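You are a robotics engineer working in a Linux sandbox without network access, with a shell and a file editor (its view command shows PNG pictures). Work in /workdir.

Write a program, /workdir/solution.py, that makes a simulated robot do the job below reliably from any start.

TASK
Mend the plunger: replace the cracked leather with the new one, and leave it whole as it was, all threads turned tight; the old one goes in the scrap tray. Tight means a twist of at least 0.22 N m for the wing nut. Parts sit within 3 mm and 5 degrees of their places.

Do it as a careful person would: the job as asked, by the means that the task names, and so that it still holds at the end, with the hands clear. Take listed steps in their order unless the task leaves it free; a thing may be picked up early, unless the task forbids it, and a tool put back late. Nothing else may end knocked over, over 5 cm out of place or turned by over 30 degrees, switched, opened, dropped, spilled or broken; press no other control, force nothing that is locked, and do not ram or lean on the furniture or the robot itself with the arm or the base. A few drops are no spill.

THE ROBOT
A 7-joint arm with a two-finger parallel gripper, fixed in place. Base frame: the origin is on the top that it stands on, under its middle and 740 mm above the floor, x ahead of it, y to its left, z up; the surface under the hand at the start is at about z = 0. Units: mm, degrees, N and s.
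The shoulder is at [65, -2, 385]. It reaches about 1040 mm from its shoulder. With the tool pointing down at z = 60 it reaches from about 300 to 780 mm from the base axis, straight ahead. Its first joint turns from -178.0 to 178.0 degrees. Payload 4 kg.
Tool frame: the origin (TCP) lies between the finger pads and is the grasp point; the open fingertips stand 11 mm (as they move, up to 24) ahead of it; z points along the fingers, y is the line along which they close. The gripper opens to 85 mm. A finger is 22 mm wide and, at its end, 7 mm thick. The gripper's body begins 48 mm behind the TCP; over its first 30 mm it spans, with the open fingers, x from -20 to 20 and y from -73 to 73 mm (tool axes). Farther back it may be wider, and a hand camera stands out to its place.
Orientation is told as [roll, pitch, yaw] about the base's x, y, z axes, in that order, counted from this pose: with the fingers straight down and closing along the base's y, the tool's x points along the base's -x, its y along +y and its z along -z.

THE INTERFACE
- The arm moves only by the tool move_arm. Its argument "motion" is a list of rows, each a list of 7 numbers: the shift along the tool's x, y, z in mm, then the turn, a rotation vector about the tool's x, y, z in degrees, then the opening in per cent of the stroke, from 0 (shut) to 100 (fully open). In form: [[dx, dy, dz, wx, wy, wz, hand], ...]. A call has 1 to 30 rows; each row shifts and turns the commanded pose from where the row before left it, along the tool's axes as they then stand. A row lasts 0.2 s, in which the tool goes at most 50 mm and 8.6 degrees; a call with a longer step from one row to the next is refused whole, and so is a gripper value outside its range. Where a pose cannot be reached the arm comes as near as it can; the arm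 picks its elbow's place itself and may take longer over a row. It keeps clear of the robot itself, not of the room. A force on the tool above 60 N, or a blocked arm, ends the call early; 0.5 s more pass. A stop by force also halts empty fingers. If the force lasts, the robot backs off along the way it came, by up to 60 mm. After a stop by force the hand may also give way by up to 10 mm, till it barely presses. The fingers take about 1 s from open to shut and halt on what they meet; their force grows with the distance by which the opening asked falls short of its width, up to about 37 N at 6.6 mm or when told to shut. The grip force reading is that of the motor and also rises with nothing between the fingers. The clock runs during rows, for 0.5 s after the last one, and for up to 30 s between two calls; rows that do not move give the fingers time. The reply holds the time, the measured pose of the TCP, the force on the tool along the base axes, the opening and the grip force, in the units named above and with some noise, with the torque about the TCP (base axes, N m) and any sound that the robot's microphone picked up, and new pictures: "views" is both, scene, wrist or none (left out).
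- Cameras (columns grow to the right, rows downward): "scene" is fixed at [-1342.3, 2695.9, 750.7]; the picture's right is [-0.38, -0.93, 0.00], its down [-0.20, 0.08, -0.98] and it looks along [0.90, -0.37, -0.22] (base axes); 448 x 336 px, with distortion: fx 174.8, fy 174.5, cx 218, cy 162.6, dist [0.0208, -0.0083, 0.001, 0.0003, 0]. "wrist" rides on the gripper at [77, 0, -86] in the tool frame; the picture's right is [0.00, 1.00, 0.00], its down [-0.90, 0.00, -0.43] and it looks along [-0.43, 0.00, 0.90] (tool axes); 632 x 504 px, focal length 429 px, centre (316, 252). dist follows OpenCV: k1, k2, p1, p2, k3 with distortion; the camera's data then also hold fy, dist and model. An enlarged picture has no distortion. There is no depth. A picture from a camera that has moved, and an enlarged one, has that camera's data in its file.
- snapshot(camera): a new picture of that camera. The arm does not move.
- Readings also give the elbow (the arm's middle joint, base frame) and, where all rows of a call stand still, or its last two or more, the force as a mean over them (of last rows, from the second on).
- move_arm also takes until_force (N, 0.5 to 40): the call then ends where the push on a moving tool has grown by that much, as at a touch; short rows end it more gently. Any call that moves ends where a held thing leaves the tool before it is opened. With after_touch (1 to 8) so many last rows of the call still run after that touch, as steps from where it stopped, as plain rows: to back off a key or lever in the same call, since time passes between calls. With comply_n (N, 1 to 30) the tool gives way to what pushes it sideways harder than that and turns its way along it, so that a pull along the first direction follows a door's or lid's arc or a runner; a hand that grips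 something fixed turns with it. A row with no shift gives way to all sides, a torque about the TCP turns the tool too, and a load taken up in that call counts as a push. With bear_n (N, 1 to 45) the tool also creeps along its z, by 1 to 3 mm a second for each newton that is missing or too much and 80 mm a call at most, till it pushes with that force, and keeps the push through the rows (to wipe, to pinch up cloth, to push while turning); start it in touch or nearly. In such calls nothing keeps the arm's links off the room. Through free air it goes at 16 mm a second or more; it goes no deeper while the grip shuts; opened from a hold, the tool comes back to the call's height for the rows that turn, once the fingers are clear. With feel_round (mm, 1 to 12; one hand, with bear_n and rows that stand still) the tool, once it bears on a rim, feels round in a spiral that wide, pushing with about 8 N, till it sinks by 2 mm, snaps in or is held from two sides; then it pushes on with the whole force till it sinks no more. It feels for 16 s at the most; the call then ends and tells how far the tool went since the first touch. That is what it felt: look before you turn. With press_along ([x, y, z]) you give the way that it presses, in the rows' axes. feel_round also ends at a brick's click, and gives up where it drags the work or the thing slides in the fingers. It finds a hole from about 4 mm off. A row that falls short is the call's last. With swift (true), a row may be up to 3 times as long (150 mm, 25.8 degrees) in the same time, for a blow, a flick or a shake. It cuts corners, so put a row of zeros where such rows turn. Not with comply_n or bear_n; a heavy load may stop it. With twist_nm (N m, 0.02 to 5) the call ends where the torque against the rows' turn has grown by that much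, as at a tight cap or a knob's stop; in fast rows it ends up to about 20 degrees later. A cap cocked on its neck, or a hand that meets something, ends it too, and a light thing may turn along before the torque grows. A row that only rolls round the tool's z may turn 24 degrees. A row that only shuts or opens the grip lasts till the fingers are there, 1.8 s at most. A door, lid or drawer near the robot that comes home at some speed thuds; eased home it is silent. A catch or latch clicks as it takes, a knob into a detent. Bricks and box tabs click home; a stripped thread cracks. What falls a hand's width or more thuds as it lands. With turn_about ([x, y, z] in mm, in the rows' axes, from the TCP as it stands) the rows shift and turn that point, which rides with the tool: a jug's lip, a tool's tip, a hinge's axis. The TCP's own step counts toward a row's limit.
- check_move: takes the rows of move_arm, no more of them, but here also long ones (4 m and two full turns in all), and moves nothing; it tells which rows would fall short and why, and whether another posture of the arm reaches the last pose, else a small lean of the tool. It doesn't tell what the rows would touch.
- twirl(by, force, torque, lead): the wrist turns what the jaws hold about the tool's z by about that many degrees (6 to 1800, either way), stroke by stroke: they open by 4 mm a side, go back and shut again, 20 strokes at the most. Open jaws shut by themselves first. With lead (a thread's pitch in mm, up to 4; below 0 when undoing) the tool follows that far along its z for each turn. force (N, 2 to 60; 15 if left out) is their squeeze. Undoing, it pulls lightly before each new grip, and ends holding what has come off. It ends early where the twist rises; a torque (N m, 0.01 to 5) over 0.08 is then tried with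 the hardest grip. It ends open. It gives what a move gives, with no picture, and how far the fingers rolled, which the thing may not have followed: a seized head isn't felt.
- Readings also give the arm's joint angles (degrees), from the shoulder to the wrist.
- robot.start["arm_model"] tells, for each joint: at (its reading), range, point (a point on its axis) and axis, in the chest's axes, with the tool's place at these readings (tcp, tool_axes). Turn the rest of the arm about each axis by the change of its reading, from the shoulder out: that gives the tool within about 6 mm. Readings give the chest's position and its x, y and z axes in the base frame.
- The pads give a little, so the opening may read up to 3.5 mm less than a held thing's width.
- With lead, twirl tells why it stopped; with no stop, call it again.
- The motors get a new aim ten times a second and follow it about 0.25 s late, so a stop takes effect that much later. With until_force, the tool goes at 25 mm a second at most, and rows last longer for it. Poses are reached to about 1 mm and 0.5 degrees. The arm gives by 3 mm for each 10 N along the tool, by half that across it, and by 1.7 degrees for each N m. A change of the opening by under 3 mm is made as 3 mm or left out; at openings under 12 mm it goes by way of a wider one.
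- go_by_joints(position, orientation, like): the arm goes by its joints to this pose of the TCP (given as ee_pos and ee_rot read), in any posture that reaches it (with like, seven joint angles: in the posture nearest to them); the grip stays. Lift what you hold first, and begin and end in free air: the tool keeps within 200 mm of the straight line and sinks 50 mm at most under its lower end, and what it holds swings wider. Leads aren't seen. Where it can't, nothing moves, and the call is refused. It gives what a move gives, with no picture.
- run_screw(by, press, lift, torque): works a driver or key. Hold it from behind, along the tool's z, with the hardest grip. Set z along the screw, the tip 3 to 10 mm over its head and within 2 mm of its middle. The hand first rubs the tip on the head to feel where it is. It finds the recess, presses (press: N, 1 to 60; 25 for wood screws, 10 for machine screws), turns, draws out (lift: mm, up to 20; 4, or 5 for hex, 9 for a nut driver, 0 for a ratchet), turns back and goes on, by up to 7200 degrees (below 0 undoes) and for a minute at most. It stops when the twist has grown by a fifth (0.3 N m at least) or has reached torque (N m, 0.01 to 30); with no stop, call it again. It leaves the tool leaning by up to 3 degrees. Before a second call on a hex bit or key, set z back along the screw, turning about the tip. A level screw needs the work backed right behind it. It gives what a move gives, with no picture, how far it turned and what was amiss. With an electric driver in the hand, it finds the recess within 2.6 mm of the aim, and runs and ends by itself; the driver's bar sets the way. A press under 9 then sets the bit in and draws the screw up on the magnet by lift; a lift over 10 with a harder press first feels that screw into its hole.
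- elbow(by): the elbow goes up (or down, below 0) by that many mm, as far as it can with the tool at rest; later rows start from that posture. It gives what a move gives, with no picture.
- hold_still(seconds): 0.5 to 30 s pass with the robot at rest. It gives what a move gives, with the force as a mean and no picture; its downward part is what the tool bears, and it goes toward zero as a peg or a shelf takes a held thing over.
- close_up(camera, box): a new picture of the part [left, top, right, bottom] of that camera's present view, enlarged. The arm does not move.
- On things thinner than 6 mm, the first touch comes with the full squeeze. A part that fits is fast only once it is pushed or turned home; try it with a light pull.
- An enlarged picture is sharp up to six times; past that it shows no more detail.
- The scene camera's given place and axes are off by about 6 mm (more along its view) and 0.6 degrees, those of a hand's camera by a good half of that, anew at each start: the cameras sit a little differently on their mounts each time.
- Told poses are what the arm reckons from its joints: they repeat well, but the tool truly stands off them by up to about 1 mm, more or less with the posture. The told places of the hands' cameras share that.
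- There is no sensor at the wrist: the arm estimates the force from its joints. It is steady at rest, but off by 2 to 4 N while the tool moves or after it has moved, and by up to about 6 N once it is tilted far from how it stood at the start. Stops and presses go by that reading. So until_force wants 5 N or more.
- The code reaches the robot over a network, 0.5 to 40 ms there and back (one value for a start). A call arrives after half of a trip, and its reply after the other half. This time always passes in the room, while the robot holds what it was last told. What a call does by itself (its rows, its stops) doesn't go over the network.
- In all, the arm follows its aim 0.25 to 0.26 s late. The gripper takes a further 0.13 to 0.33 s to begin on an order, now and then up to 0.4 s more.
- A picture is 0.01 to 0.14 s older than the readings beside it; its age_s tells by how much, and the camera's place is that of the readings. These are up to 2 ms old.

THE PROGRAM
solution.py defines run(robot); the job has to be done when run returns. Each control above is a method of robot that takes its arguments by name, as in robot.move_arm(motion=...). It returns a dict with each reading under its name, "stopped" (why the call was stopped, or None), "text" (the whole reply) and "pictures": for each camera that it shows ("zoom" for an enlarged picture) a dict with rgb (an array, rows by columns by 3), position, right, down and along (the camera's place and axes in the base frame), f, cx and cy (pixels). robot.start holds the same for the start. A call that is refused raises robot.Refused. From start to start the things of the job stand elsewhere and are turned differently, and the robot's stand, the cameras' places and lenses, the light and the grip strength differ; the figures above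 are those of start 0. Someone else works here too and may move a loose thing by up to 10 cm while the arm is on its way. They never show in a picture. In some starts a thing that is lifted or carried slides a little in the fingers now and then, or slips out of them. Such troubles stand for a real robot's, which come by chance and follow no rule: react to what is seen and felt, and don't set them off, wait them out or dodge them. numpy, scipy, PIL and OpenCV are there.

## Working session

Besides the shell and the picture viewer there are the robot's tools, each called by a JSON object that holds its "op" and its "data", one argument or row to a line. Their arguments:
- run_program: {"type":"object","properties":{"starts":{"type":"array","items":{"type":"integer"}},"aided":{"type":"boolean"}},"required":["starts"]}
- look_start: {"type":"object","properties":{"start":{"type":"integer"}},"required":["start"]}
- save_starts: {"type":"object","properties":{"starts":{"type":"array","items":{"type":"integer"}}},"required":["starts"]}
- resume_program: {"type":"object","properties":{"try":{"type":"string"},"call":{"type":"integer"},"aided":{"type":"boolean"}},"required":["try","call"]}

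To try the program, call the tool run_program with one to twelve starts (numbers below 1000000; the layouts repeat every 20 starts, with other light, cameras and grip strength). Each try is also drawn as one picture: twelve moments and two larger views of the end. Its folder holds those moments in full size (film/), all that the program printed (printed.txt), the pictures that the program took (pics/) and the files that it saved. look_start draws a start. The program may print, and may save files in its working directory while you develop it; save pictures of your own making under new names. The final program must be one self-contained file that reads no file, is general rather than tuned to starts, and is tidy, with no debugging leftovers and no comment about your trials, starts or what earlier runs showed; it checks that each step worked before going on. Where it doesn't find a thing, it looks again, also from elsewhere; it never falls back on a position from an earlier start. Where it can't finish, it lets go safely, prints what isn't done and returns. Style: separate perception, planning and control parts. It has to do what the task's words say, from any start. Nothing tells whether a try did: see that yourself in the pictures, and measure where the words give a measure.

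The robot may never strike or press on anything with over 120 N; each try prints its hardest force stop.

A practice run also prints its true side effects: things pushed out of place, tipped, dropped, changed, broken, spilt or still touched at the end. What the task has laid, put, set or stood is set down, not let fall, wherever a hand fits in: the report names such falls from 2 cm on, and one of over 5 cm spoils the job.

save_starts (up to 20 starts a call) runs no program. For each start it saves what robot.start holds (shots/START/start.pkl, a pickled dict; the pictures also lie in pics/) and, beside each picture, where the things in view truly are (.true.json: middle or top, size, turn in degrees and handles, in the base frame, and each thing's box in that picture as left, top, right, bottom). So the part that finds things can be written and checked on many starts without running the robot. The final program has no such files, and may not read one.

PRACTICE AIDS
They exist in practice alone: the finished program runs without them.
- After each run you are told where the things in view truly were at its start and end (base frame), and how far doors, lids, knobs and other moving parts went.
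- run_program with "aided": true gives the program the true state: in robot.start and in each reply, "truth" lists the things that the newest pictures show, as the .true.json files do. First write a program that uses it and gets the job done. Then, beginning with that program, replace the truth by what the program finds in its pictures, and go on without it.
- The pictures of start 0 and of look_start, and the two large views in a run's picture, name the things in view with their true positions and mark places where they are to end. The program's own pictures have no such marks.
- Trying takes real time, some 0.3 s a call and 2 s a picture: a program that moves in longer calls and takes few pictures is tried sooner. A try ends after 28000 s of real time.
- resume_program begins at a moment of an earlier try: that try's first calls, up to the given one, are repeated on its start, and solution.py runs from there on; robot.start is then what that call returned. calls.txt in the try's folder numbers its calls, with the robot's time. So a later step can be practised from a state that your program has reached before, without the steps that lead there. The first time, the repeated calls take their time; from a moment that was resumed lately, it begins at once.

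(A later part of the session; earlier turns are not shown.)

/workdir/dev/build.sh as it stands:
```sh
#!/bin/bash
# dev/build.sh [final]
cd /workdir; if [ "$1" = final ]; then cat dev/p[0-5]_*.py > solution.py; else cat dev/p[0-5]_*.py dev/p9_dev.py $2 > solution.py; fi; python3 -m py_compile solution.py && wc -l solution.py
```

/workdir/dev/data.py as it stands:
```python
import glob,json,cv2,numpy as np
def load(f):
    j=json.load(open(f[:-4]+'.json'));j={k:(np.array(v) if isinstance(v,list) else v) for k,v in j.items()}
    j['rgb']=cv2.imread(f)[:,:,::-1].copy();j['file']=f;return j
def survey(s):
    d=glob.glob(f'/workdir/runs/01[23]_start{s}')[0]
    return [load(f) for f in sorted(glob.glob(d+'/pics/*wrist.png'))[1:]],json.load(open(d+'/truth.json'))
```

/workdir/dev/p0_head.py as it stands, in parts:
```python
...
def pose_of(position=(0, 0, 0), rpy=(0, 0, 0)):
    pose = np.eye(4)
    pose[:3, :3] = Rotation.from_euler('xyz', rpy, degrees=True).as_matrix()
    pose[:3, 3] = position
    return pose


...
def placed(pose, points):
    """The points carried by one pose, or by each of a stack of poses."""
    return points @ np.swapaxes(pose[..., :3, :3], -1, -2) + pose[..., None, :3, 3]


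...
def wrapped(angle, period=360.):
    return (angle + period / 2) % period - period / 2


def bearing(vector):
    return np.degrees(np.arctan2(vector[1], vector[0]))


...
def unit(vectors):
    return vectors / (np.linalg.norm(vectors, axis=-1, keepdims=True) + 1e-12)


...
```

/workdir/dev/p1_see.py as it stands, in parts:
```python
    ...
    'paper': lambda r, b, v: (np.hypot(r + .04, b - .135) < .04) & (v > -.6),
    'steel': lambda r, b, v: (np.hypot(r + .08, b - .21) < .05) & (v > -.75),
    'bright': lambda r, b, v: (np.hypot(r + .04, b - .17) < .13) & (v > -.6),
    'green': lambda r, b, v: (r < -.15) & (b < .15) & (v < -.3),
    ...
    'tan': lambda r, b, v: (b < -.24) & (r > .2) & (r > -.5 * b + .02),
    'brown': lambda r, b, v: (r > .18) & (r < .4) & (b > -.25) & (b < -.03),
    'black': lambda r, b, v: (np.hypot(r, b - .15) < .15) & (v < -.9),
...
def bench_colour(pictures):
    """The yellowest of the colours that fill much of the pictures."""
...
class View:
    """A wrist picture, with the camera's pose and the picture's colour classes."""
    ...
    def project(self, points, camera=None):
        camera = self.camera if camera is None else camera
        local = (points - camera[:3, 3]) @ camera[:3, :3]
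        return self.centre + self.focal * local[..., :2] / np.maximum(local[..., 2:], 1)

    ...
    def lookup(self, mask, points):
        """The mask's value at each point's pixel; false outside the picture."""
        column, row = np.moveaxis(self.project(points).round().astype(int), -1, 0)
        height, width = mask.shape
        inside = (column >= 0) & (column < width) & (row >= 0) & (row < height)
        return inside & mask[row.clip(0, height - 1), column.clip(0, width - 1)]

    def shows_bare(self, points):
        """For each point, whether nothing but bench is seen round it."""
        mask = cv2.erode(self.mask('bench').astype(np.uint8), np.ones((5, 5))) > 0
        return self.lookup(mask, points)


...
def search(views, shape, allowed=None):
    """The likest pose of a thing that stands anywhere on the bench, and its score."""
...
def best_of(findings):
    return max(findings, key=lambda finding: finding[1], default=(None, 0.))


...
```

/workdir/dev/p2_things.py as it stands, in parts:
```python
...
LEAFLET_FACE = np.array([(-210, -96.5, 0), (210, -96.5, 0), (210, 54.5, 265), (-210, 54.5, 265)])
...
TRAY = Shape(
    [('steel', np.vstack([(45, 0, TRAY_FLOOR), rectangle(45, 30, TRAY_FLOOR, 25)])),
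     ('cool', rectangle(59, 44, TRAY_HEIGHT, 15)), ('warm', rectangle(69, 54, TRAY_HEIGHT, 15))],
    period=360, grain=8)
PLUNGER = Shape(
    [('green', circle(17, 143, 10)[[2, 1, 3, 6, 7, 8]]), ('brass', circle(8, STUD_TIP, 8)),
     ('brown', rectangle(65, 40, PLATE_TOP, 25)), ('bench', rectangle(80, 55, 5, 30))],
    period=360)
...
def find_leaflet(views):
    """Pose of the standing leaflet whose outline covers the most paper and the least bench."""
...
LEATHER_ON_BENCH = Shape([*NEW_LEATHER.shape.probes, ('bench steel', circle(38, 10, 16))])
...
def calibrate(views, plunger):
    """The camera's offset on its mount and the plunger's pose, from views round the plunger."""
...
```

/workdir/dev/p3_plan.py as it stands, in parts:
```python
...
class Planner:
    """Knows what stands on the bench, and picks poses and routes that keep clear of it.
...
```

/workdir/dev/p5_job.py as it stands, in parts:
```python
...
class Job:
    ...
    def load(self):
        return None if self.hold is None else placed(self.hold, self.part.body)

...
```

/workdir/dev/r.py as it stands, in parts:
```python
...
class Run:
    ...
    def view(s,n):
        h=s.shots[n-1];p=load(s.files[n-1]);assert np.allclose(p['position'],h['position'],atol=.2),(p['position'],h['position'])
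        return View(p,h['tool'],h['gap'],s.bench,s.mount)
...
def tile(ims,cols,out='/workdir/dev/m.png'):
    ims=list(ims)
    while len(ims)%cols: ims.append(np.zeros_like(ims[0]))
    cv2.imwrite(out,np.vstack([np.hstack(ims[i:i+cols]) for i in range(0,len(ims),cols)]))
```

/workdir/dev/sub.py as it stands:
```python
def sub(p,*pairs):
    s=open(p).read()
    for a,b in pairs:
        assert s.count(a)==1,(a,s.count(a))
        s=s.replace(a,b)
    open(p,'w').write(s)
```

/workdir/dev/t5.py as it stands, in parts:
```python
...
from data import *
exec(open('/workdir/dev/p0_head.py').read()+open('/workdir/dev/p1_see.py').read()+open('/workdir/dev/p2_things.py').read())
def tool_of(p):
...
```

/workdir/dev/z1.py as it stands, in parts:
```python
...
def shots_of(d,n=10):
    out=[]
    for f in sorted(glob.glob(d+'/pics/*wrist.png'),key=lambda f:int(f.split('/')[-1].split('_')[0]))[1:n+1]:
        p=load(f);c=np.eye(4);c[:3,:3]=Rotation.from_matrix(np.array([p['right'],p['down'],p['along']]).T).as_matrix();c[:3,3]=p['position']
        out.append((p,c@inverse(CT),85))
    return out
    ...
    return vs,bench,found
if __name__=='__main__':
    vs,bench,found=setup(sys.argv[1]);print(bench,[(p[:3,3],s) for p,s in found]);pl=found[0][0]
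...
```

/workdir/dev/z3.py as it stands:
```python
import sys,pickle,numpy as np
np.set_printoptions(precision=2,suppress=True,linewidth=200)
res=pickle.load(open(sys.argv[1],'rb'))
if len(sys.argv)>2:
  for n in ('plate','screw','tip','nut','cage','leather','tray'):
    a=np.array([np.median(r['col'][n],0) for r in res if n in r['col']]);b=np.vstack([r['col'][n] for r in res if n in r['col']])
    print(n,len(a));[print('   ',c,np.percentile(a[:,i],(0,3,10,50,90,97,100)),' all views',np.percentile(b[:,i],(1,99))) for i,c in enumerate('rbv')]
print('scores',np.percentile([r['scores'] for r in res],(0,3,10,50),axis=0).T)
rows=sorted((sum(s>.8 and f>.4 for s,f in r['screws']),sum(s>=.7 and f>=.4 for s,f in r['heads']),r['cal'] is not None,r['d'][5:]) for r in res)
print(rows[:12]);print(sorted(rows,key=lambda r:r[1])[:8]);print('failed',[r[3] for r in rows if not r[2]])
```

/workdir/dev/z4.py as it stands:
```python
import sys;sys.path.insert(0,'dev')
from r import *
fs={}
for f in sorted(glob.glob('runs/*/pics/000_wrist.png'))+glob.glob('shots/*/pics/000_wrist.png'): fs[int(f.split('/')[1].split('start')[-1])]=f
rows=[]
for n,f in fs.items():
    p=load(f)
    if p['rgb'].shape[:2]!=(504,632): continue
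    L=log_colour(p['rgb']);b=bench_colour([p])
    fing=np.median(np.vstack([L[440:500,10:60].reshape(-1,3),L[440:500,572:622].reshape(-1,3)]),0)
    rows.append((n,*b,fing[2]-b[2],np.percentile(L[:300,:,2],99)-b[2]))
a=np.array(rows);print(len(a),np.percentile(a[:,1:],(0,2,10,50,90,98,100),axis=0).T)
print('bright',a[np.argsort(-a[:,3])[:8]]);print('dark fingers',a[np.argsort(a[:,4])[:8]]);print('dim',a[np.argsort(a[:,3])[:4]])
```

```bash
cd /workdir; python3 dev/z4.py
```

```text
222 [[-0.07 -0.02  0.01  0.05  0.1   0.12  0.2 ]
 [-0.27 -0.24 -0.22 -0.17 -0.12 -0.08 -0.  ]
 [ 4.64  4.74  4.8   4.95  5.1   5.21  5.55]
 [-2.43 -1.97 -1.85 -1.68 -1.29 -1.23 -0.96]
 [ 0.    0.08  0.1   0.14  0.2   0.25  0.43]]
bright [[1085.     -0.     -0.      5.55   -1.37    0.  ]
 [1093.      0.09   -0.2     5.33   -1.77    0.18]
 [ 155.      0.01   -0.1     5.31   -2.43    0.17]
 [1076.      0.11   -0.21    5.27   -1.62    0.2 ]
 [  20.      0.05   -0.16    5.23   -1.63    0.07]
 [  15.      0.08   -0.21    5.18   -1.71    0.11]
 [1071.      0.05   -0.16    5.18   -1.33    0.11]
 [  71.      0.07   -0.16    5.17   -1.32    0.12]]
dark fingers [[ 155.      0.01   -0.1     5.31   -2.43    0.17]
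 [   6.      0.06   -0.14    4.86   -2.12    0.19]
 [  45.      0.09   -0.19    5.09   -2.      0.11]
 [1005.      0.11   -0.19    5.04   -1.97    0.12]
 [1055.      0.05   -0.19    4.95   -1.97    0.12]
 [ 134.      0.05   -0.17    4.97   -1.97    0.13]
 [ 103.      0.05   -0.16    4.96   -1.97    0.12]
 [1065.      0.1    -0.18    4.86   -1.96    0.11]]
dim [[1053.      0.05   -0.21    4.64   -1.77    0.22]
 [1056.     -0.07   -0.11    4.67   -1.7     0.17]
 [1036.      0.09   -0.19    4.72   -1.82    0.12]
 [1062.      0.07   -0.19    4.72   -1.72    0.15]]
```

```bash
cd /workdir; python3 - <<'E'
import cv2,numpy as np,glob
ns=(1085,1093,1076,1053)
a=[cv2.resize(cv2.imread('shots/%d/pics/000_scene.png'%n),(316,237)) for n in ns]
w=[cv2.resize(cv2.imread('shots/%d/pics/000_wrist.png'%n),(316,252),interpolation=cv2.INTER_AREA) for n in ns]
cv2.imwrite('dev/m.png',np.vstack([np.hstack(a),np.hstack(w)]))
E
```

```text
(no output)
```

View /workdir/dev/m.png

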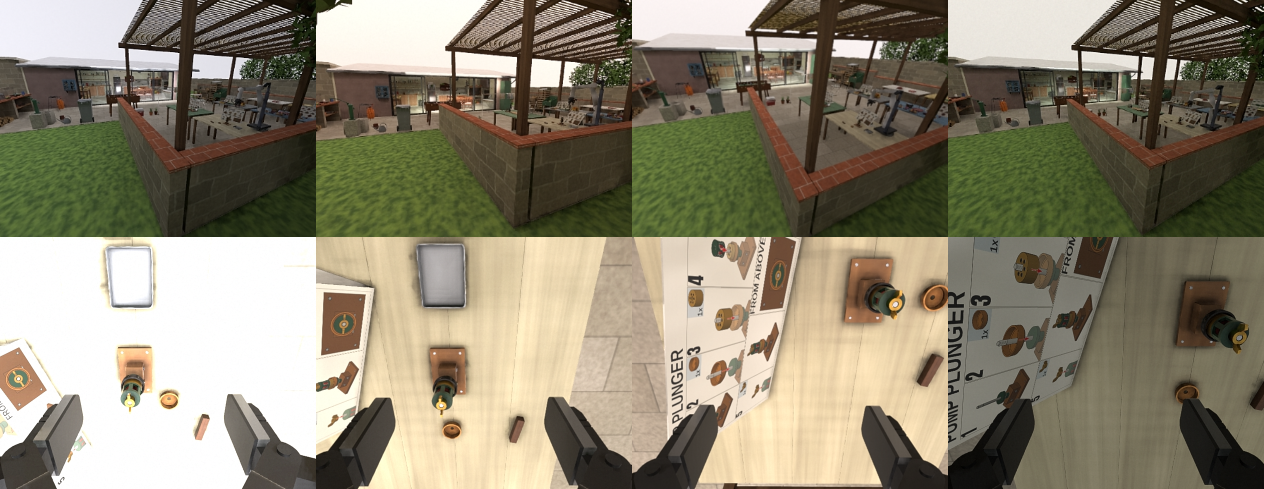

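```bash
cd /workdir; python3 - <<'E'
import sys;sys.path.insert(0,'dev')
from sub import sub
sub('dev/p1_see.py',
("(np.hypot(r + .08, b - .21) < .05) & (v > -.75)","(np.hypot(r + .08, b - .21) < .05) & (v > -1.1)"),
("(np.hypot(r + .04, b - .17) < .13) & (v > -.6)","(b > .04) & (v > -1.1)"),
("(r < .4) & (b > -.25) & (b < -.03)","(r < .42) & (b > -.4) & (b < -.03)"))
E
export OMP_NUM_THREADS=1 OPENBLAS_NUM_THREADS=1; python3 dev/z2.py /tmp/z2b.pkl; python3 dev/z3.py /tmp/z2b.pkl | sed 's/np.int64//g' | cut -c1-400; python3 - <<'E'
import pickle,numpy as np
a,b=(pickle.load(open('/tmp/z2%s.pkl'%k,'rb')) for k in 'ab')
d=[np.abs(x['cal'][1][:2,3]-y['cal'][1][:2,3]).max() for x,y in zip(a,b) if x['cal'] and y['cal']];print(np.percentile(d,(50,90,100)))
E
dev/build.sh
```

```text
91
scores [[0.95 0.95 0.96 0.97]
 [1.   1.   1.   1.  ]
 [0.84 0.85 0.88 0.94]]
[((8), (5), True, '030_start70'), ((9), (5), True, '028_start110'), ((10), (5), True, '027_start47'), ((10), (5), True, '032_start95'), ((11), (5), True, '032_start67'), ((11), (5), True, '033_start72'), ((11), (5), True, '039_start148'), ((12), (5), True, '024_start23'), ((12), (5), True, '026_start45'), ((12), (5), True, '032_start80'), ((12), (5), True, '033_start74'), ((12), (5), True, '033_st
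[((8), (5), True, '030_start70'), ((9), (5), True, '028_start110'), ((10), (5), True, '027_start47'), ((10), (5), True, '032_start95'), ((11), (5), True, '032_start67'), ((11), (5), True, '033_start72'), ((11), (5), True, '039_start148'), ((12), (5), True, '024_start23')]
failed []
[0.04522941 0.08043758 0.09872826]
1916 solution.py
```

{"op": "run_program", "data": {
  "starts": [155,1085,1093,1076,1053,1056],
  "aided": true
}}

```text
start 155: the program ran to its end; ended at 617 s after 428 calls; force stops 0; side effects: none; picture: runs/045_start155/film.png
truly, at the start (base frame, mm): new leather middle [570.0, 479.0, 10.0], turned 107.0 degrees; brass ring middle [550.0, 380.0, 93.0], turned 180.0 degrees; valve cage middle [550.0, 380.0, 125.0], turned -180.0 degrees; cracked leather middle [550.0, 380.0, 85.0], turned 180.0 degrees; scrap tin top [310.0, 380.0, 4.0], turned 180.0 degrees; scrap tray middle [310.0, 380.0, 13.0], turned 180.0 degrees
truly, at the end (base frame, mm): new leather middle [550.0, 381.0, 84.0], turned -138.0 degrees; brass ring middle [550.0, 381.0, 93.0], turned 179.0 degrees; valve cage middle [550.0, 380.0, 125.0], turned 178.0 degrees; wing nut middle [550.0, 380.0, 155.0], turned -167.0 degrees; cracked leather middle [310.0, 380.0, 14.0], turned 122.0 degrees; scrap tin top [310.0, 380.0, 4.0], turned 180.0 degrees; leaflet middle [659.0, 140.0, 133.0], turned -175.0 degrees; scrap tray middle [310.0, 380.0, 13.0], turned 180.0 degrees; press block middle [750.0, 580.0, 11.0], turned 168.0 degrees
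The plunger is mended.
END 617.1

start 1085: the program ran to its end; ended at 192 s after 167 calls; force stops 0; side effects: none; picture: runs/045_start1085/film.png
truly, at the start (base frame, mm): new leather middle [545.0, 424.0, 10.0], turned 94.0 degrees; brass ring middle [450.0, 330.0, 93.0], turned 180.0 degrees; valve cage middle [450.0, 330.0, 125.0], turned 180.0 degrees; wing nut middle [450.0, 330.0, 155.0], turned 180.0 degrees; cracked leather middle [450.0, 330.0, 85.0], turned 180.0 degrees; scrap tin top [210.0, 330.0, 4.0], turned 180.0 degrees; scrap tray middle [210.0, 330.0, 13.0], turned 180.0 degrees
truly, at the end (base frame, mm): 
Trouble finding the work: the plunger, the tray or the new leather is not to be seen.
Trouble finding the work: the plunger, the tray or the new leather is not to be seen.
Trouble finding the work: the plunger, the tray or the new leather is not to be seen.
Giving up: the work cannot be made out.
Not done: the cracked leather is not in its place; the new leather is not in its place; the brass ring is not in its place; the valve cage is not in its place; the wing nut is not in its place; the wing nut is not tightened.
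END 192.1

start 1093: the program ran to its end; ended at 600 s after 411 calls; force stops 0; side effects: none; picture: runs/045_start1093/film.png
truly, at the start (base frame, mm): new leather middle [700.0, 280.0, 10.0], turned -5.0 degrees; brass ring middle [500.0, 280.0, 93.0], turned 180.0 degrees; valve cage middle [500.0, 280.0, 125.0], turned 180.0 degrees; wing nut middle [500.0, 280.0, 155.0], turned 180.0 degrees; cracked leather middle [500.0, 280.0, 85.0], turned 180.0 degrees; scrap tin top [260.0, 280.0, 4.0], turned 180.0 degrees; scrap tray middle [260.0, 280.0, 13.0], turned 180.0 degrees
truly, at the end (base frame, mm): new leather middle [500.0, 280.0, 84.0], turned -14.0 degrees; brass ring middle [501.0, 280.0, 93.0], turned 180.0 degrees; valve cage middle [501.0, 279.0, 125.0], turned 180.0 degrees; wing nut middle [500.0, 280.0, 155.0], turned -172.0 degrees; cracked leather middle [260.0, 279.0, 14.0], turned 138.0 degrees; scrap tray middle [260.0, 280.0, 13.0], turned 180.0 degrees; leaflet middle [450.0, -38.0, 133.0], turned 161.0 degrees; press block middle [700.0, 480.0, 11.0], turned 168.0 degrees
The plunger is mended.
END 600.3

start 1076: the program ran to its end; ended at 634 s after 450 calls; force stops 0; side effects: none; picture: runs/045_start1076/film.png
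truly, at the start (base frame, mm): new leather middle [411.0, 437.0, 10.0], turned 127.0 degrees; brass ring middle [400.0, 280.0, 93.0], turned 180.0 degrees; valve cage middle [400.0, 280.0, 125.0], turned -180.0 degrees; wing nut middle [400.0, 280.0, 155.0], turned -180.0 degrees; cracked leather middle [400.0, 280.0, 85.0], turned 180.0 degrees; scrap tin top [160.0, 280.0, 4.0], turned 180.0 degrees; leaflet middle [471.0, -11.0, 133.0], turned 168.0 degrees
truly, at the end (base frame, mm): new leather middle [400.0, 280.0, 84.0], turned 86.0 degrees; brass ring middle [400.0, 280.0, 93.0], turned 178.0 degrees; valve cage middle [401.0, 280.0, 125.0], turned 156.0 degrees; wing nut middle [400.0, 280.0, 155.0], turned -162.0 degrees; cracked leather middle [161.0, 280.0, 14.0], turned 176.0 degrees; scrap tin top [160.0, 280.0, 4.0], turned 180.0 degrees; leaflet middle [471.0, -11.0, 133.0], turned 168.0 degrees; scrap tray middle [160.0, 280.0, 13.0], turned 180.0 degrees; press block middle [600.0, 480.0, 11.0], turned 168.0 degrees
Trouble with the wing nut: it slipped out of the fingers.
Trouble with the valve cage: it slipped out of the fingers.
The plunger is mended.
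END 633.9

start 1053: the program ran to its end; ended at 721 s after 506 calls; force stops 0; side effects: none; picture: runs/045_start1053/film.png
truly, at the start (base frame, mm): new leather middle [700.0, 280.0, 10.0], turned -5.0 degrees; brass ring middle [500.0, 280.0, 93.0], turned 180.0 degrees; valve cage middle [500.0, 280.0, 125.0], turned 180.0 degrees; wing nut middle [500.0, 280.0, 155.0], turned 180.0 degrees; cracked leather middle [500.0, 280.0, 85.0], turned 180.0 degrees; leaflet middle [450.0, -38.0, 133.0], turned 161.0 degrees
truly, at the end (base frame, mm): new leather middle [500.0, 280.0, 84.0], turned -14.0 degrees; brass ring middle [501.0, 279.0, 93.0], turned -178.0 degrees; valve cage middle [501.0, 280.0, 125.0], turned 180.0 degrees; wing nut middle [500.0, 280.0, 155.0], turned 33.0 degrees; cracked leather middle [261.0, 281.0, 14.0], turned -121.0 degrees; scrap tin top [260.0, 280.0, 4.0], turned 180.0 degrees; scrap tray middle [260.0, 280.0, 13.0], turned 180.0 degrees; leaflet middle [450.0, -38.0, 133.0], turned 161.0 degrees
Trouble with the cracked leather: it slipped out of the fingers.
Trouble with the wing nut: it slipped out of the fingers.
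The plunger is mended.
END 721.4

start 1056: the program ran to its end; ended at 600 s after 413 calls; force stops 0; side effects: none; picture: runs/045_start1056/film.png
truly, at the start (base frame, mm): new leather middle [411.0, 437.0, 10.0], turned 127.0 degrees; brass ring middle [400.0, 280.0, 93.0], turned 180.0 degrees; valve cage middle [400.0, 280.0, 125.0], turned -180.0 degrees; wing nut middle [400.0, 280.0, 155.0], turned -180.0 degrees; cracked leather middle [400.0, 280.0, 85.0], turned 180.0 degrees; scrap tin top [160.0, 280.0, 4.0], turned 180.0 degrees; scrap tray middle [160.0, 280.0, 13.0], turned 180.0 degrees
truly, at the end (base frame, mm): new leather middle [400.0, 280.0, 84.0], turned 87.0 degrees; brass ring middle [400.0, 281.0, 93.0], turned 179.0 degrees; valve cage middle [399.0, 280.0, 125.0], turned -180.0 degrees; wing nut middle [400.0, 280.0, 155.0], turned -168.0 degrees; cracked leather middle [161.0, 280.0, 14.0], turned 177.0 degrees; scrap tin top [160.0, 280.0, 4.0], turned -180.0 degrees; leaflet middle [471.0, -11.0, 133.0], turned 168.0 degrees; scrap tray middle [160.0, 280.0, 13.0], turned -180.0 degrees; press block middle [600.0, 480.0, 11.0], turned 168.0 degrees
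The plunger is mended.
END 600.2
```

```bash
cd /workdir; grep -h "find_leaflet" runs/045_*/log.txt | cut -c1-100; python3 - <<'E'
import cv2,numpy as np,glob
fs=sorted(glob.glob('runs/045_start1085/pics/*wrist.png'))
ims=[cv2.resize(cv2.imread(fs[k]),(474,378),interpolation=cv2.INTER_AREA) for k in (1,3,4,7)]
cv2.imwrite('dev/m.png',np.vstack([np.hstack(ims[:2]),np.hstack(ims[2:])]))
print([round(float((cv2.imread(f).min(2)>=252).mean()),2) for f in fs[:19]])
fs=sorted(glob.glob('runs/045_start1093/pics/*wrist.png'))
print([round(float((cv2.imread(f).max(2)>=254).mean()),2) for f in fs[:19]])
print(open(fs[1][:-4]+'.json').read())
E
```

```text
  20.9   = find_leaflet #5 P([448.61 -37.89   0.  ] tilt 0.0 yaw 161)  0.3s
  19.5   = find_leaflet #5 P([468.57 -13.46   0.  ] tilt 0.0 yaw 168)  0.3s
  19.9   = find_leaflet #5 P([465.87 -11.64   0.  ] tilt 0.0 yaw 168)  0.3s
  20.6   = find_leaflet #5 P([449.22 -37.04   0.  ] tilt 0.0 yaw 162)  0.2s
  17.8   = find_leaflet #5 P([662.56 139.19   0.  ] tilt 0.0 yaw -176)  0.4s
[0.75, 0.72, 0.73, 0.76, 0.8, 0.77, 0.64, 0.79, 0.78, 0.71, 0.48, 0.27, 0.51, 0.66, 0.69, 0.7, 0.61, 0.56, 0.44]
[0.11, 0.05, 0.01, 0.01, 0.39, 0.05, 0.24, 0.21, 0.08, 0.16, 0.0, 0.03, 0.1, 0.14, 0.06, 0.3, 0.02, 0.17, 0.07]
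{"position": [417.1, 417.1, 640.9], "right": [0.7084, -0.7058, 0.0015], "down": [-0.7057, -0.7084, -0.0122], "along": [0.0097, 0.0075, -0.9999], "f": 429.3, "cx": 316.0, "cy": 252.0, "age_s": 0.048}
```

View /workdir/dev/m.png

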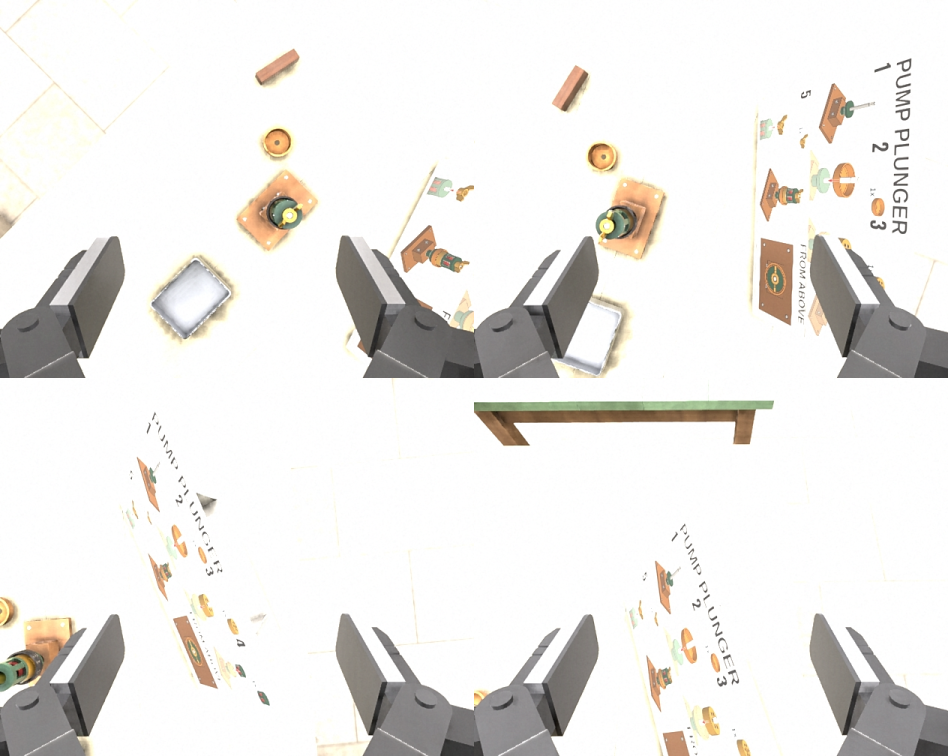

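```bash
cd /workdir; cat > dev/z5.py <<'E'
import sys;sys.path.insert(0,'dev')
from z1 import *
from multiprocessing import Pool
def expose(sh,g): return [(dict(p,rgb=np.clip(p['rgb']*g,0,255).astype(np.uint8)),t,gap) for p,t,gap in sh]
def survey_of(sh):
    bench=bench_colour([s[0] for s in sh[:5]]);vs=[View(*s,bench) for s in sh]
    found=[best_of(search([v],s) for v in vs[:5]) for s in (PLUNGER,TRAY,LEATHER_ON_BENCH)]
    leaf=find_leaflet(vs[:5]);cal=calibrate(vs[5:],found[0][0]) if found[0][0] is not None else None
    bare=np.any([v.shows_bare(Planner.CELLS) for v in vs[:5]],0)
    return bench,found,leaf,cal,bare
def one(d):
    cv2.setNumThreads(1);sh=shots_of(glob.glob('runs/'+d)[0]);b0,f0,l0,c0,bare0=survey_of(sh);out=[d]
    for v in LEVELS:
        b,f,l,c,bare=survey_of(expose(sh,np.exp(v-b0[2])))
        err=lambda a,b:'-' if a is None else '%.0f'%np.linalg.norm(a[:2,3]-b[:2,3])
        out.append('  %.2f %s sc %s err %s leaf %s/%s cal %s bare %.2f +%.2f'%(v,b,np.array([x[1] for x in f]),[err(x[0],y[0]) for x,y in zip(f,f0)],err(l,l0),'-' if l is None else '%.0f'%wrapped(bearing(l[:3,0])-bearing(l0[:3,0])),'-' if c is None else '%.2f'%np.linalg.norm(c[1][:2,3]-c0[1][:2,3]),(bare&bare0).sum()/bare0.sum(),(bare&~bare0).sum()/bare0.sum()))
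    return '\n'.join(out).replace("'",'')
LEVELS=[float(x) for x in sys.argv[1].split(',')]
if __name__=='__main__':
    for r in Pool(2).map(one,sys.argv[2:]): print(r)
E
export OMP_NUM_THREADS=1 OPENBLAS_NUM_THREADS=1; python3 dev/z5.py 5.35,5.45,5.55,5.65 039_start145 039_start148 039_start150 034_start122
```

```text
039_start145
  5.35 [ 0.1  -0.17  5.34] sc [0.97 1.   0.93] err [0, 0, 4] leaf 1/0 cal 0.01 bare 0.99 +0.00
  5.45 [ 0.1  -0.17  5.42] sc [0.97 1.   0.91] err [0, 0, 2] leaf 0/0 cal 0.05 bare 0.88 +0.00
  5.55 [ 0.   -0.17  5.5 ] sc [0.58 0.   0.57] err [0, -, 11] leaf 5/1 cal 0.20 bare 0.59 +0.00
  5.65 [ 0.11 -0.11  5.39] sc [0.39 0.33 0.72] err [2, 43, 812] leaf 564/43 cal 0.11 bare 0.00 +0.74
039_start148
  5.35 [ 0.13 -0.2   5.32] sc [0.97 1.   0.91] err [0, 0, 2] leaf 1/0 cal 0.03 bare 0.80 +0.00
  5.45 [ 0.13 -0.21  5.39] sc [0.95 1.   0.84] err [0, 0, 1] leaf 1/0 cal 0.02 bare 0.53 +0.00
  5.55 [ 0.02 -0.2   5.48] sc [0.72 0.   0.59] err [1, -, 8] leaf 455/117 cal 0.03 bare 0.40 +0.00
  5.65 [ 0.   -0.15  5.51] sc [0.75 0.   0.69] err [4, -, 6] leaf -/- cal 0.04 bare 0.32 +0.02
039_start150
  5.35 [ 0.02 -0.14  5.34] sc [0.96 1.   0.94] err [0, 0, 1] leaf 1/0 cal 0.05 bare 1.00 +0.00
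  5.45 [ 0.02 -0.14  5.42] sc [0.96 1.   0.9 ] err [0, 0, 1] leaf 0/-0 cal 0.05 bare 0.95 +0.00
  5.55 [ 0.02 -0.14  5.49] sc [0.96 1.   0.88] err [0, 0, 4] leaf 2/0 cal 0.04 bare 0.66 +0.00
  5.65 [ 0.03 -0.06  5.48] sc [0.67 0.49 0.75] err [4, 20, 728] leaf -/- cal 0.20 bare 0.32 +0.74
034_start122
  5.35 [ 0.08 -0.18  5.34] sc [1.   1.   0.94] err [0, 0, 4] leaf 1/0 cal 0.03 bare 0.98 +0.00
  5.45 [ 0.08 -0.18  5.41] sc [1.   1.   0.91] err [0, 0, 1] leaf 7/0 cal 0.08 bare 0.86 +0.00
  5.55 [ 0.08 -0.19  5.44] sc [0.97 1.   0.88] err [0, 0, 3] leaf 34/-178 cal 0.30 bare 0.47 +0.00
  5.65 [ 0.11 -0.14  5.21] sc [0.71 0.92 0.6 ] err [3, 7, 911] leaf -/- cal 0.25 bare 0.05 +0.37
```

```bash
cd /workdir; dev/build.sh final; awk 'length>100' solution.py; cp solution.py dev/old/final_046.py
```

```text
1829 solution.py
```

{"op": "run_program", "data": {
  "starts": [201,202,203,206,208,210,211,212,214,216,217,219]
}}

```text
start 201: the program ran to its end; ended at 637 s after 437 calls; force stops 0; side effects: none; picture: runs/046_start201/film.png
truly, at the start (base frame, mm): new leather middle [509.0, 269.0, 10.0], turned 101.0 degrees; brass ring middle [339.0, 368.0, 93.0], turned 45.0 degrees; valve cage middle [339.0, 368.0, 125.0], turned 45.0 degrees; cracked leather middle [339.0, 368.0, 85.0], turned 45.0 degrees; press block middle [339.0, 85.0, 11.0], turned 33.0 degrees
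truly, at the end (base frame, mm): new leather middle [339.0, 368.0, 84.0], turned -75.0 degrees; brass ring middle [339.0, 367.0, 93.0], turned 33.0 degrees; valve cage middle [340.0, 368.0, 125.0], turned 41.0 degrees; wing nut middle [339.0, 368.0, 155.0], turned 21.0 degrees; cracked leather middle [509.0, 538.0, 14.0], turned 180.0 degrees; scrap tray middle [509.0, 537.0, 13.0], turned 45.0 degrees; leaflet middle [30.0, 479.0, 133.0], turned 65.0 degrees; press block middle [339.0, 85.0, 11.0], turned 33.0 degrees
Trouble with the brass ring: it slipped out of the fingers.
The plunger is mended.

start 202: the program ran to its end; ended at 658 s after 466 calls; force stops 0; side effects: none; picture: runs/046_start202/film.png
truly, at the start (base frame, mm): new leather middle [735.0, -37.0, 10.0], turned -93.0 degrees; brass ring middle [552.0, -14.0, 93.0], turned 135.0 degrees; valve cage middle [552.0, -14.0, 125.0], turned 135.0 degrees; wing nut middle [552.0, -14.0, 155.0], turned 135.0 degrees; cracked leather middle [552.0, -14.0, 85.0], turned 135.0 degrees; scrap tin top [382.0, 156.0, 4.0], turned 135.0 degrees
truly, at the end (base frame, mm): new leather middle [552.0, -15.0, 84.0], turned -125.0 degrees; brass ring middle [552.0, -14.0, 93.0], turned 163.0 degrees; valve cage middle [551.0, -15.0, 125.0], turned 128.0 degrees; wing nut middle [552.0, -14.0, 155.0], turned 159.0 degrees; cracked leather middle [381.0, 155.0, 14.0], turned -38.0 degrees; scrap tin top [382.0, 156.0, 4.0], turned 135.0 degrees; scrap tray middle [382.0, 156.0, 13.0], turned 135.0 degrees; leaflet middle [459.0, -329.0, 133.0], turned 140.0 degrees; press block middle [834.0, -14.0, 11.0], turned 123.0 degrees
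Trouble with the wing nut: something is in the way at a free spot.
Trouble with the brass ring: it slipped out of the fingers.
The plunger is mended.

start 203: the program ran to its end; ended at 620 s after 446 calls; force stops 0; side effects: none; picture: runs/046_start203/film.png
truly, at the start (base frame, mm): new leather middle [455.0, 523.0, 10.0], turned -50.0 degrees; brass ring middle [400.0, 380.0, 93.0], turned 180.0 degrees; valve cage middle [400.0, 380.0, 125.0], turned 180.0 degrees; wing nut middle [400.0, 380.0, 155.0], turned 180.0 degrees; cracked leather middle [400.0, 380.0, 85.0], turned 180.0 degrees; scrap tin top [160.0, 380.0, 4.0], turned 180.0 degrees; scrap tray middle [160.0, 380.0, 13.0], turned 180.0 degrees
truly, at the end (base frame, mm): new leather middle [400.0, 380.0, 84.0], turned -71.0 degrees; brass ring middle [400.0, 380.0, 93.0], turned 179.0 degrees; valve cage middle [400.0, 379.0, 125.0], turned 178.0 degrees; wing nut middle [400.0, 380.0, 155.0], turned -153.0 degrees; cracked leather middle [160.0, 380.0, 14.0], turned 143.0 degrees; scrap tin top [160.0, 380.0, 4.0], turned 180.0 degrees; leaflet middle [472.0, 94.0, 133.0], turned -179.0 degrees; scrap tray middle [160.0, 380.0, 13.0], turned 180.0 degrees
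Trouble with the wing nut: the fingers did not close on it.
The plunger is mended.

start 206: the program ran to its end; ended at 608 s after 406 calls; force stops 0; side effects: none; picture: runs/046_start206/film.png
truly, at the start (base frame, mm): new leather middle [579.0, 367.0, 10.0], turned 172.0 degrees; brass ring middle [450.0, 330.0, 93.0], turned 180.0 degrees; valve cage middle [450.0, 330.0, 125.0], turned -180.0 degrees; wing nut middle [450.0, 330.0, 155.0], turned -180.0 degrees; cracked leather middle [450.0, 330.0, 85.0], turned 180.0 degrees; scrap tin top [210.0, 330.0, 4.0], turned 180.0 degrees; scrap tray middle [210.0, 330.0, 13.0], turned 180.0 degrees
truly, at the end (base frame, mm): new leather middle [450.0, 330.0, 84.0], turned 9.0 degrees; brass ring middle [450.0, 329.0, 93.0], turned 172.0 degrees; valve cage middle [450.0, 329.0, 125.0], turned 180.0 degrees; wing nut middle [450.0, 330.0, 155.0], turned -175.0 degrees; cracked leather middle [210.0, 332.0, 14.0], turned 140.0 degrees; scrap tin top [210.0, 330.0, 4.0], turned -180.0 degrees; leaflet middle [663.0, 132.0, 133.0], turned 176.0 degrees; scrap tray middle [210.0, 330.0, 13.0], turned -180.0 degrees; press block middle [650.0, 530.0, 11.0], turned 168.0 degrees
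The plunger is mended.

start 208: the program ran to its end; ended at 606 s after 415 calls; force stops 0; side effects: none; picture: runs/046_start208/film.png
truly, at the start (base frame, mm): new leather middle [559.0, -86.0, 10.0], turned 147.0 degrees; brass ring middle [622.0, 85.0, 93.0], turned 45.0 degrees; valve cage middle [622.0, 85.0, 125.0], turned 45.0 degrees; wing nut middle [622.0, 85.0, 155.0], turned 45.0 degrees; cracked leather middle [622.0, 85.0, 85.0], turned 45.0 degrees; scrap tin top [792.0, 254.0, 4.0], turned 45.0 degrees; press block middle [622.0, -198.0, 11.0], turned 33.0 degrees; leaflet middle [375.0, 133.0, 133.0], turned 39.0 degrees
truly, at the end (base frame, mm): new leather middle [622.0, 85.0, 84.0], turned 29.0 degrees; brass ring middle [622.0, 85.0, 93.0], turned 45.0 degrees; valve cage middle [622.0, 85.0, 125.0], turned 45.0 degrees; wing nut middle [622.0, 85.0, 155.0], turned -8.0 degrees; cracked leather middle [793.0, 254.0, 14.0], turned 40.0 degrees; scrap tin top [792.0, 254.0, 4.0], turned 45.0 degrees; leaflet middle [375.0, 133.0, 133.0], turned 39.0 degrees; scrap tray middle [792.0, 254.0, 13.0], turned 45.0 degrees
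The plunger is mended.

start 210: the program ran to its end; ended at 571 s after 395 calls; force stops 0; side effects: none; picture: runs/046_start210/film.png
truly, at the start (base frame, mm): new leather middle [489.0, -81.0, 10.0], turned -125.0 degrees; brass ring middle [550.0, 70.0, 93.0], turned 0.0 degrees; valve cage middle [550.0, 70.0, 125.0], turned 0.0 degrees; wing nut middle [550.0, 70.0, 155.0], turned 0.0 degrees; cracked leather middle [550.0, 70.0, 85.0], turned 0.0 degrees; scrap tin top [790.0, 70.0, 4.0], turned 0.0 degrees; leaflet middle [363.0, 347.0, 133.0], turned -18.0 degrees
truly, at the end (base frame, mm): new leather middle [550.0, 70.0, 84.0], turned 87.0 degrees; brass ring middle [550.0, 71.0, 93.0], turned -1.0 degrees; valve cage middle [550.0, 70.0, 125.0], turned 0.0 degrees; wing nut middle [550.0, 70.0, 155.0], turned -10.0 degrees; scrap tin top [790.0, 70.0, 4.0], turned 0.0 degrees; scrap tray middle [790.0, 70.0, 13.0], turned 0.0 degrees; leaflet middle [363.0, 347.0, 133.0], turned -18.0 degrees; press block middle [350.0, -130.0, 11.0], turned -12.0 degrees
The plunger is mended.

start 211: the program ran to its end; ended at 842 s after 586 calls; force stops 0; side effects: none; picture: runs/046_start211/film.png
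truly, at the start (base frame, mm): new leather middle [501.0, 29.0, 10.0], turned -113.0 degrees; brass ring middle [622.0, 155.0, 93.0], turned 45.0 degrees; valve cage middle [622.0, 155.0, 125.0], turned 45.0 degrees; wing nut middle [622.0, 155.0, 155.0], turned 45.0 degrees; cracked leather middle [622.0, 155.0, 85.0], turned 45.0 degrees; scrap tin top [792.0, 325.0, 4.0], turned 45.0 degrees; leaflet middle [449.0, 311.0, 133.0], turned 38.0 degrees; press block middle [622.0, -127.0, 11.0], turned 33.0 degrees
truly, at the end (base frame, mm): new leather middle [622.0, 155.0, 84.0], turned 96.0 degrees; brass ring middle [623.0, 155.0, 93.0], turned 89.0 degrees; valve cage middle [622.0, 155.0, 125.0], turned 58.0 degrees; wing nut middle [622.0, 155.0, 155.0], turned 2.0 degrees; cracked leather middle [792.0, 325.0, 14.0], turned 69.0 degrees; scrap tin top [792.0, 325.0, 4.0], turned 45.0 degrees; leaflet middle [449.0, 311.0, 133.0], turned 38.0 degrees; scrap tray middle [792.0, 325.0, 13.0], turned 45.0 degrees
Trouble with the wing nut: it slipped out of the fingers.
Trouble with the valve cage: it slipped out of the fingers.
Trouble with the brass ring: it slipped out of the fingers.
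Trouble with the wing nut: the fingers did not close on it.
Trouble with the wing nut: it slipped out of the fingers.
The plunger is mended.

start 212: the program ran to its end; ended at 602 s after 402 calls; force stops 0; side effects: none; picture: runs/046_start212/film.png
truly, at the start (base frame, mm): new leather middle [217.0, 615.0, 10.0], turned -26.0 degrees; brass ring middle [269.0, 438.0, 93.0], turned 45.0 degrees; valve cage middle [269.0, 438.0, 125.0], turned 45.0 degrees; wing nut middle [269.0, 438.0, 155.0], turned 45.0 degrees; cracked leather middle [269.0, 438.0, 85.0], turned 45.0 degrees; scrap tin top [439.0, 608.0, 4.0], turned 45.0 degrees; leaflet middle [-48.0, 491.0, 133.0], turned 38.0 degrees
truly, at the end (base frame, mm): new leather middle [269.0, 438.0, 84.0], turned 173.0 degrees; brass ring middle [270.0, 438.0, 93.0], turned 44.0 degrees; valve cage middle [269.0, 438.0, 125.0], turned 45.0 degrees; wing nut middle [269.0, 438.0, 155.0], turned 36.0 degrees; scrap tin top [439.0, 608.0, 4.0], turned 45.0 degrees; scrap tray middle [439.0, 608.0, 13.0], turned 45.0 degrees; leaflet middle [-48.0, 491.0, 133.0], turned 38.0 degrees; press block middle [269.0, 156.0, 11.0], turned 33.0 degrees
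The plunger is mended.

start 214: the program ran to its end; ended at 691 s after 489 calls; force stops 0; side effects: none; picture: runs/046_start214/film.png
truly, at the start (base frame, mm): new leather middle [650.0, -163.0, 10.0], turned 95.0 degrees; brass ring middle [481.0, 57.0, 93.0], turned 135.0 degrees; valve cage middle [481.0, 57.0, 125.0], turned 135.0 degrees; wing nut middle [481.0, 57.0, 155.0], turned 135.0 degrees; cracked leather middle [481.0, 57.0, 85.0], turned 135.0 degrees; scrap tin top [311.0, 226.0, 4.0], turned 135.0 degrees; scrap tray middle [311.0, 226.0, 13.0], turned 135.0 degrees
truly, at the end (base frame, mm): new leather middle [481.0, 57.0, 84.0], turned 62.0 degrees; brass ring middle [482.0, 57.0, 93.0], turned 141.0 degrees; valve cage middle [482.0, 56.0, 125.0], turned 135.0 degrees; wing nut middle [481.0, 57.0, 155.0], turned 136.0 degrees; cracked leather middle [311.0, 227.0, 14.0], turned 100.0 degrees; scrap tin top [311.0, 226.0, 4.0], turned 135.0 degrees; scrap tray middle [311.0, 226.0, 13.0], turned 135.0 degrees; leaflet middle [429.0, -271.0, 133.0], turned 151.0 degrees; press block middle [764.0, 57.0, 11.0], turned 123.0 degrees
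Trouble with the wing nut: it slipped out of the fingers.
Trouble with the new leather: it is not where it was.
Trouble with the wing nut: it has slid too far in the fingers.
The plunger is mended.

start 216: the program ran to its end; ended at 602 s after 413 calls; force stops 0; side effects: none; picture: runs/046_start216/film.png
truly, at the start (base frame, mm): new leather middle [411.0, 437.0, 10.0], turned 127.0 degrees; brass ring middle [400.0, 280.0, 93.0], turned 180.0 degrees; valve cage middle [400.0, 280.0, 125.0], turned 180.0 degrees; wing nut middle [400.0, 280.0, 155.0], turned 180.0 degrees; cracked leather middle [400.0, 280.0, 85.0], turned 180.0 degrees; scrap tin top [160.0, 280.0, 4.0], turned 180.0 degrees
truly, at the end (base frame, mm): new leather middle [401.0, 280.0, 84.0], turned 87.0 degrees; brass ring middle [400.0, 279.0, 93.0], turned 174.0 degrees; valve cage middle [400.0, 279.0, 125.0], turned -180.0 degrees; wing nut middle [400.0, 280.0, 155.0], turned -166.0 degrees; cracked leather middle [159.0, 281.0, 14.0], turned 176.0 degrees; scrap tin top [160.0, 280.0, 4.0], turned 180.0 degrees; leaflet middle [471.0, -11.0, 133.0], turned 168.0 degrees; scrap tray middle [160.0, 280.0, 13.0], turned 180.0 degrees; press block middle [600.0, 480.0, 11.0], turned 168.0 degrees
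The plunger is mended.

start 217: the program ran to its end; ended at 589 s after 403 calls; force stops 0; side effects: none; picture: runs/046_start217/film.png
truly, at the start (base frame, mm): new leather middle [642.0, 369.0, 10.0], turned -117.0 degrees; brass ring middle [500.0, 380.0, 93.0], turned 180.0 degrees; valve cage middle [500.0, 380.0, 125.0], turned 180.0 degrees; wing nut middle [500.0, 380.0, 155.0], turned 180.0 degrees; cracked leather middle [500.0, 380.0, 85.0], turned 180.0 degrees; scrap tin top [260.0, 380.0, 4.0], turned 180.0 degrees; scrap tray middle [260.0, 380.0, 13.0], turned 180.0 degrees
truly, at the end (base frame, mm): new leather middle [500.0, 380.0, 84.0], turned 161.0 degrees; brass ring middle [500.0, 379.0, 93.0], turned 175.0 degrees; valve cage middle [500.0, 380.0, 125.0], turned -180.0 degrees; wing nut middle [500.0, 380.0, 155.0], turned -171.0 degrees; cracked leather middle [260.0, 380.0, 14.0], turned 34.0 degrees; scrap tray middle [260.0, 380.0, 13.0], turned 180.0 degrees; leaflet middle [714.0, 110.0, 133.0], turned -178.0 degrees; press block middle [700.0, 580.0, 11.0], turned 168.0 degrees
The plunger is mended.

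start 219: the program ran to its end; ended at 616 s after 419 calls; force stops 0; side effects: none; picture: runs/046_start219/film.png
truly, at the start (base frame, mm): new leather middle [568.0, -65.0, 10.0], turned 106.0 degrees; brass ring middle [552.0, 85.0, 93.0], turned 45.0 degrees; valve cage middle [552.0, 85.0, 125.0], turned 45.0 degrees; wing nut middle [552.0, 85.0, 155.0], turned 45.0 degrees; cracked leather middle [552.0, 85.0, 85.0], turned 45.0 degrees; scrap tin top [721.0, 254.0, 4.0], turned 45.0 degrees; press block middle [552.0, -198.0, 11.0], turned 33.0 degrees
truly, at the end (base frame, mm): new leather middle [552.0, 85.0, 84.0], turned -44.0 degrees; brass ring middle [552.0, 85.0, 93.0], turned 46.0 degrees; valve cage middle [551.0, 85.0, 125.0], turned 44.0 degrees; wing nut middle [552.0, 85.0, 155.0], turned -34.0 degrees; cracked leather middle [721.0, 254.0, 14.0], turned -79.0 degrees; scrap tin top [721.0, 254.0, 4.0], turned 45.0 degrees; leaflet middle [318.0, 208.0, 133.0], turned 62.0 degrees; scrap tray middle [721.0, 254.0, 13.0], turned 45.0 degrees
The plunger is mended.
```

```bash
cd /workdir; cat > dev/z6.py <<'E'
import sys;sys.path.insert(0,'dev')
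from r import *
def last_view(d,P):
    best=None
    for f in sorted(glob.glob('runs/'+d+'/pics/*wrist.png')):
        j=json.load(open(f[:-4]+'.json'));q=np.array([j['right'],j['down'],j['along']])@(np.array(P)-j['position']);u=j['f']*q[:2]/q[2]+(j['cx'],j['cy'])
        if q[2]>0 and 60<u[0]<572 and 60<u[1]<290: best=(f,u,q[2])
    f,u,z=best;s=int(200*429/z);im=cv2.getRectSubPix(cv2.imread(f),(s,s),tuple(map(float,u)));im=cv2.resize(im,(260,260));cv2.putText(im,d[-3:]+' call '+f[-13:-10],(4,16),0,.5,(0,0,255),1);return im
if __name__=='__main__':
    ims=[last_view(a.split(':')[0],[float(x) for x in a.split(':')[1].split(',')]+[10]) for a in sys.argv[1:]]
    tile(ims,len(ims))
E
python3 dev/z6.py 046_start210:790,70 046_start212:439,608 034_start112:439,608; python3 - <<'E'
import glob,json,cv2,numpy as np
fs=sorted(glob.glob('runs/046_start202/pics/*wrist.png'))[22:32]
print([(f[-13:-10],[round(x) for x in json.load(open(f[:-4]+'.json'))['position']]) for f in fs])
ims=[]
for f in fs[3:7]:
    im=cv2.resize(cv2.imread(f)[120:,124:508],(195,195));cv2.putText(im,f[-13:-10],(4,16),0,.5,(0,0,255),1);ims.append(im)
cv2.imwrite('dev/m.png',np.vstack([cv2.imread('dev/m.png'),np.hstack(ims)]))
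E
```

```text
[('142', [549, -93, 265]), ('151', [549, -94, 264]), ('161', [548, -95, 265]), ('169', [554, 59, 273]), ('171', [554, 60, 292]), ('176', [717, 90, 178]), ('186', [654, 192, 178]), ('190', [673, 198, 166]), ('193', [661, 195, 190]), ('198', [662, 194, 191])]
```

View /workdir/dev/m.png

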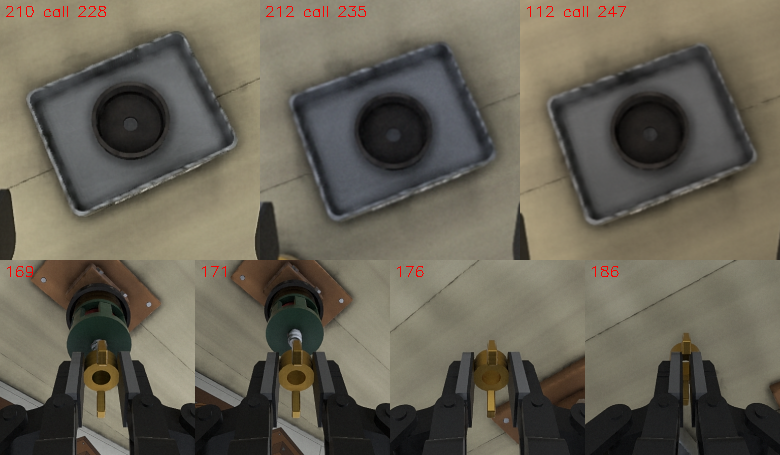

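```bash
cd /workdir
cat > dev/z7.py <<'E'
import sys;sys.path.insert(0,'dev')
from z1 import *
def face(u,w): # u across, w up the slope
    a,b=LEAFLET_FACE[0]*(0,1,1),LEAFLET_FACE[3]*(0,1,1)
    return a+unit(b-a)*np.asarray(w)[...,None]+np.asarray(u)[...,None]*(1,0,0)
if __name__=='__main__':
    ims=[]
    for d in sys.argv[1:]:
        R=Run(d);t=[s['truth']['leaflet'] for s in R.shots if 'leaflet' in s['truth']][0];pose=pose_of((*t['centre'][:2],0),(0,0,t['yaw']))
        U,W=np.meshgrid(np.arange(-220,220,.8),np.arange(315,-10,-.8));P=placed(pose,face(U,W).reshape(-1,3))
        v=max((R.view(k) for k in range(1,11)),key=lambda v:v.lookup(v.free,P[::50]).mean())
        uv=v.project(P).reshape(*U.shape,2).astype(np.float32);im=cv2.remap(np.ascontiguousarray(v._rgb[:,:,::-1]),uv[...,0],uv[...,1],cv2.INTER_CUBIC)
        for u in range(-200,201,50): cv2.putText(im,str(u),(int((u+220)/.8)-10,400),0,.35,(0,0,255),1);cv2.line(im,(int((u+220)/.8),384),(int((u+220)/.8),392),(0,0,255))
        for w in range(0,301,50): cv2.putText(im,str(w),(0,int((315-w)/.8)+3),0,.35,(0,0,255),1)
        ims.append(im)
    tile(ims,2)
E
python3 dev/z7.py 038_start113 045_start1076
```

```text
(no output)
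```

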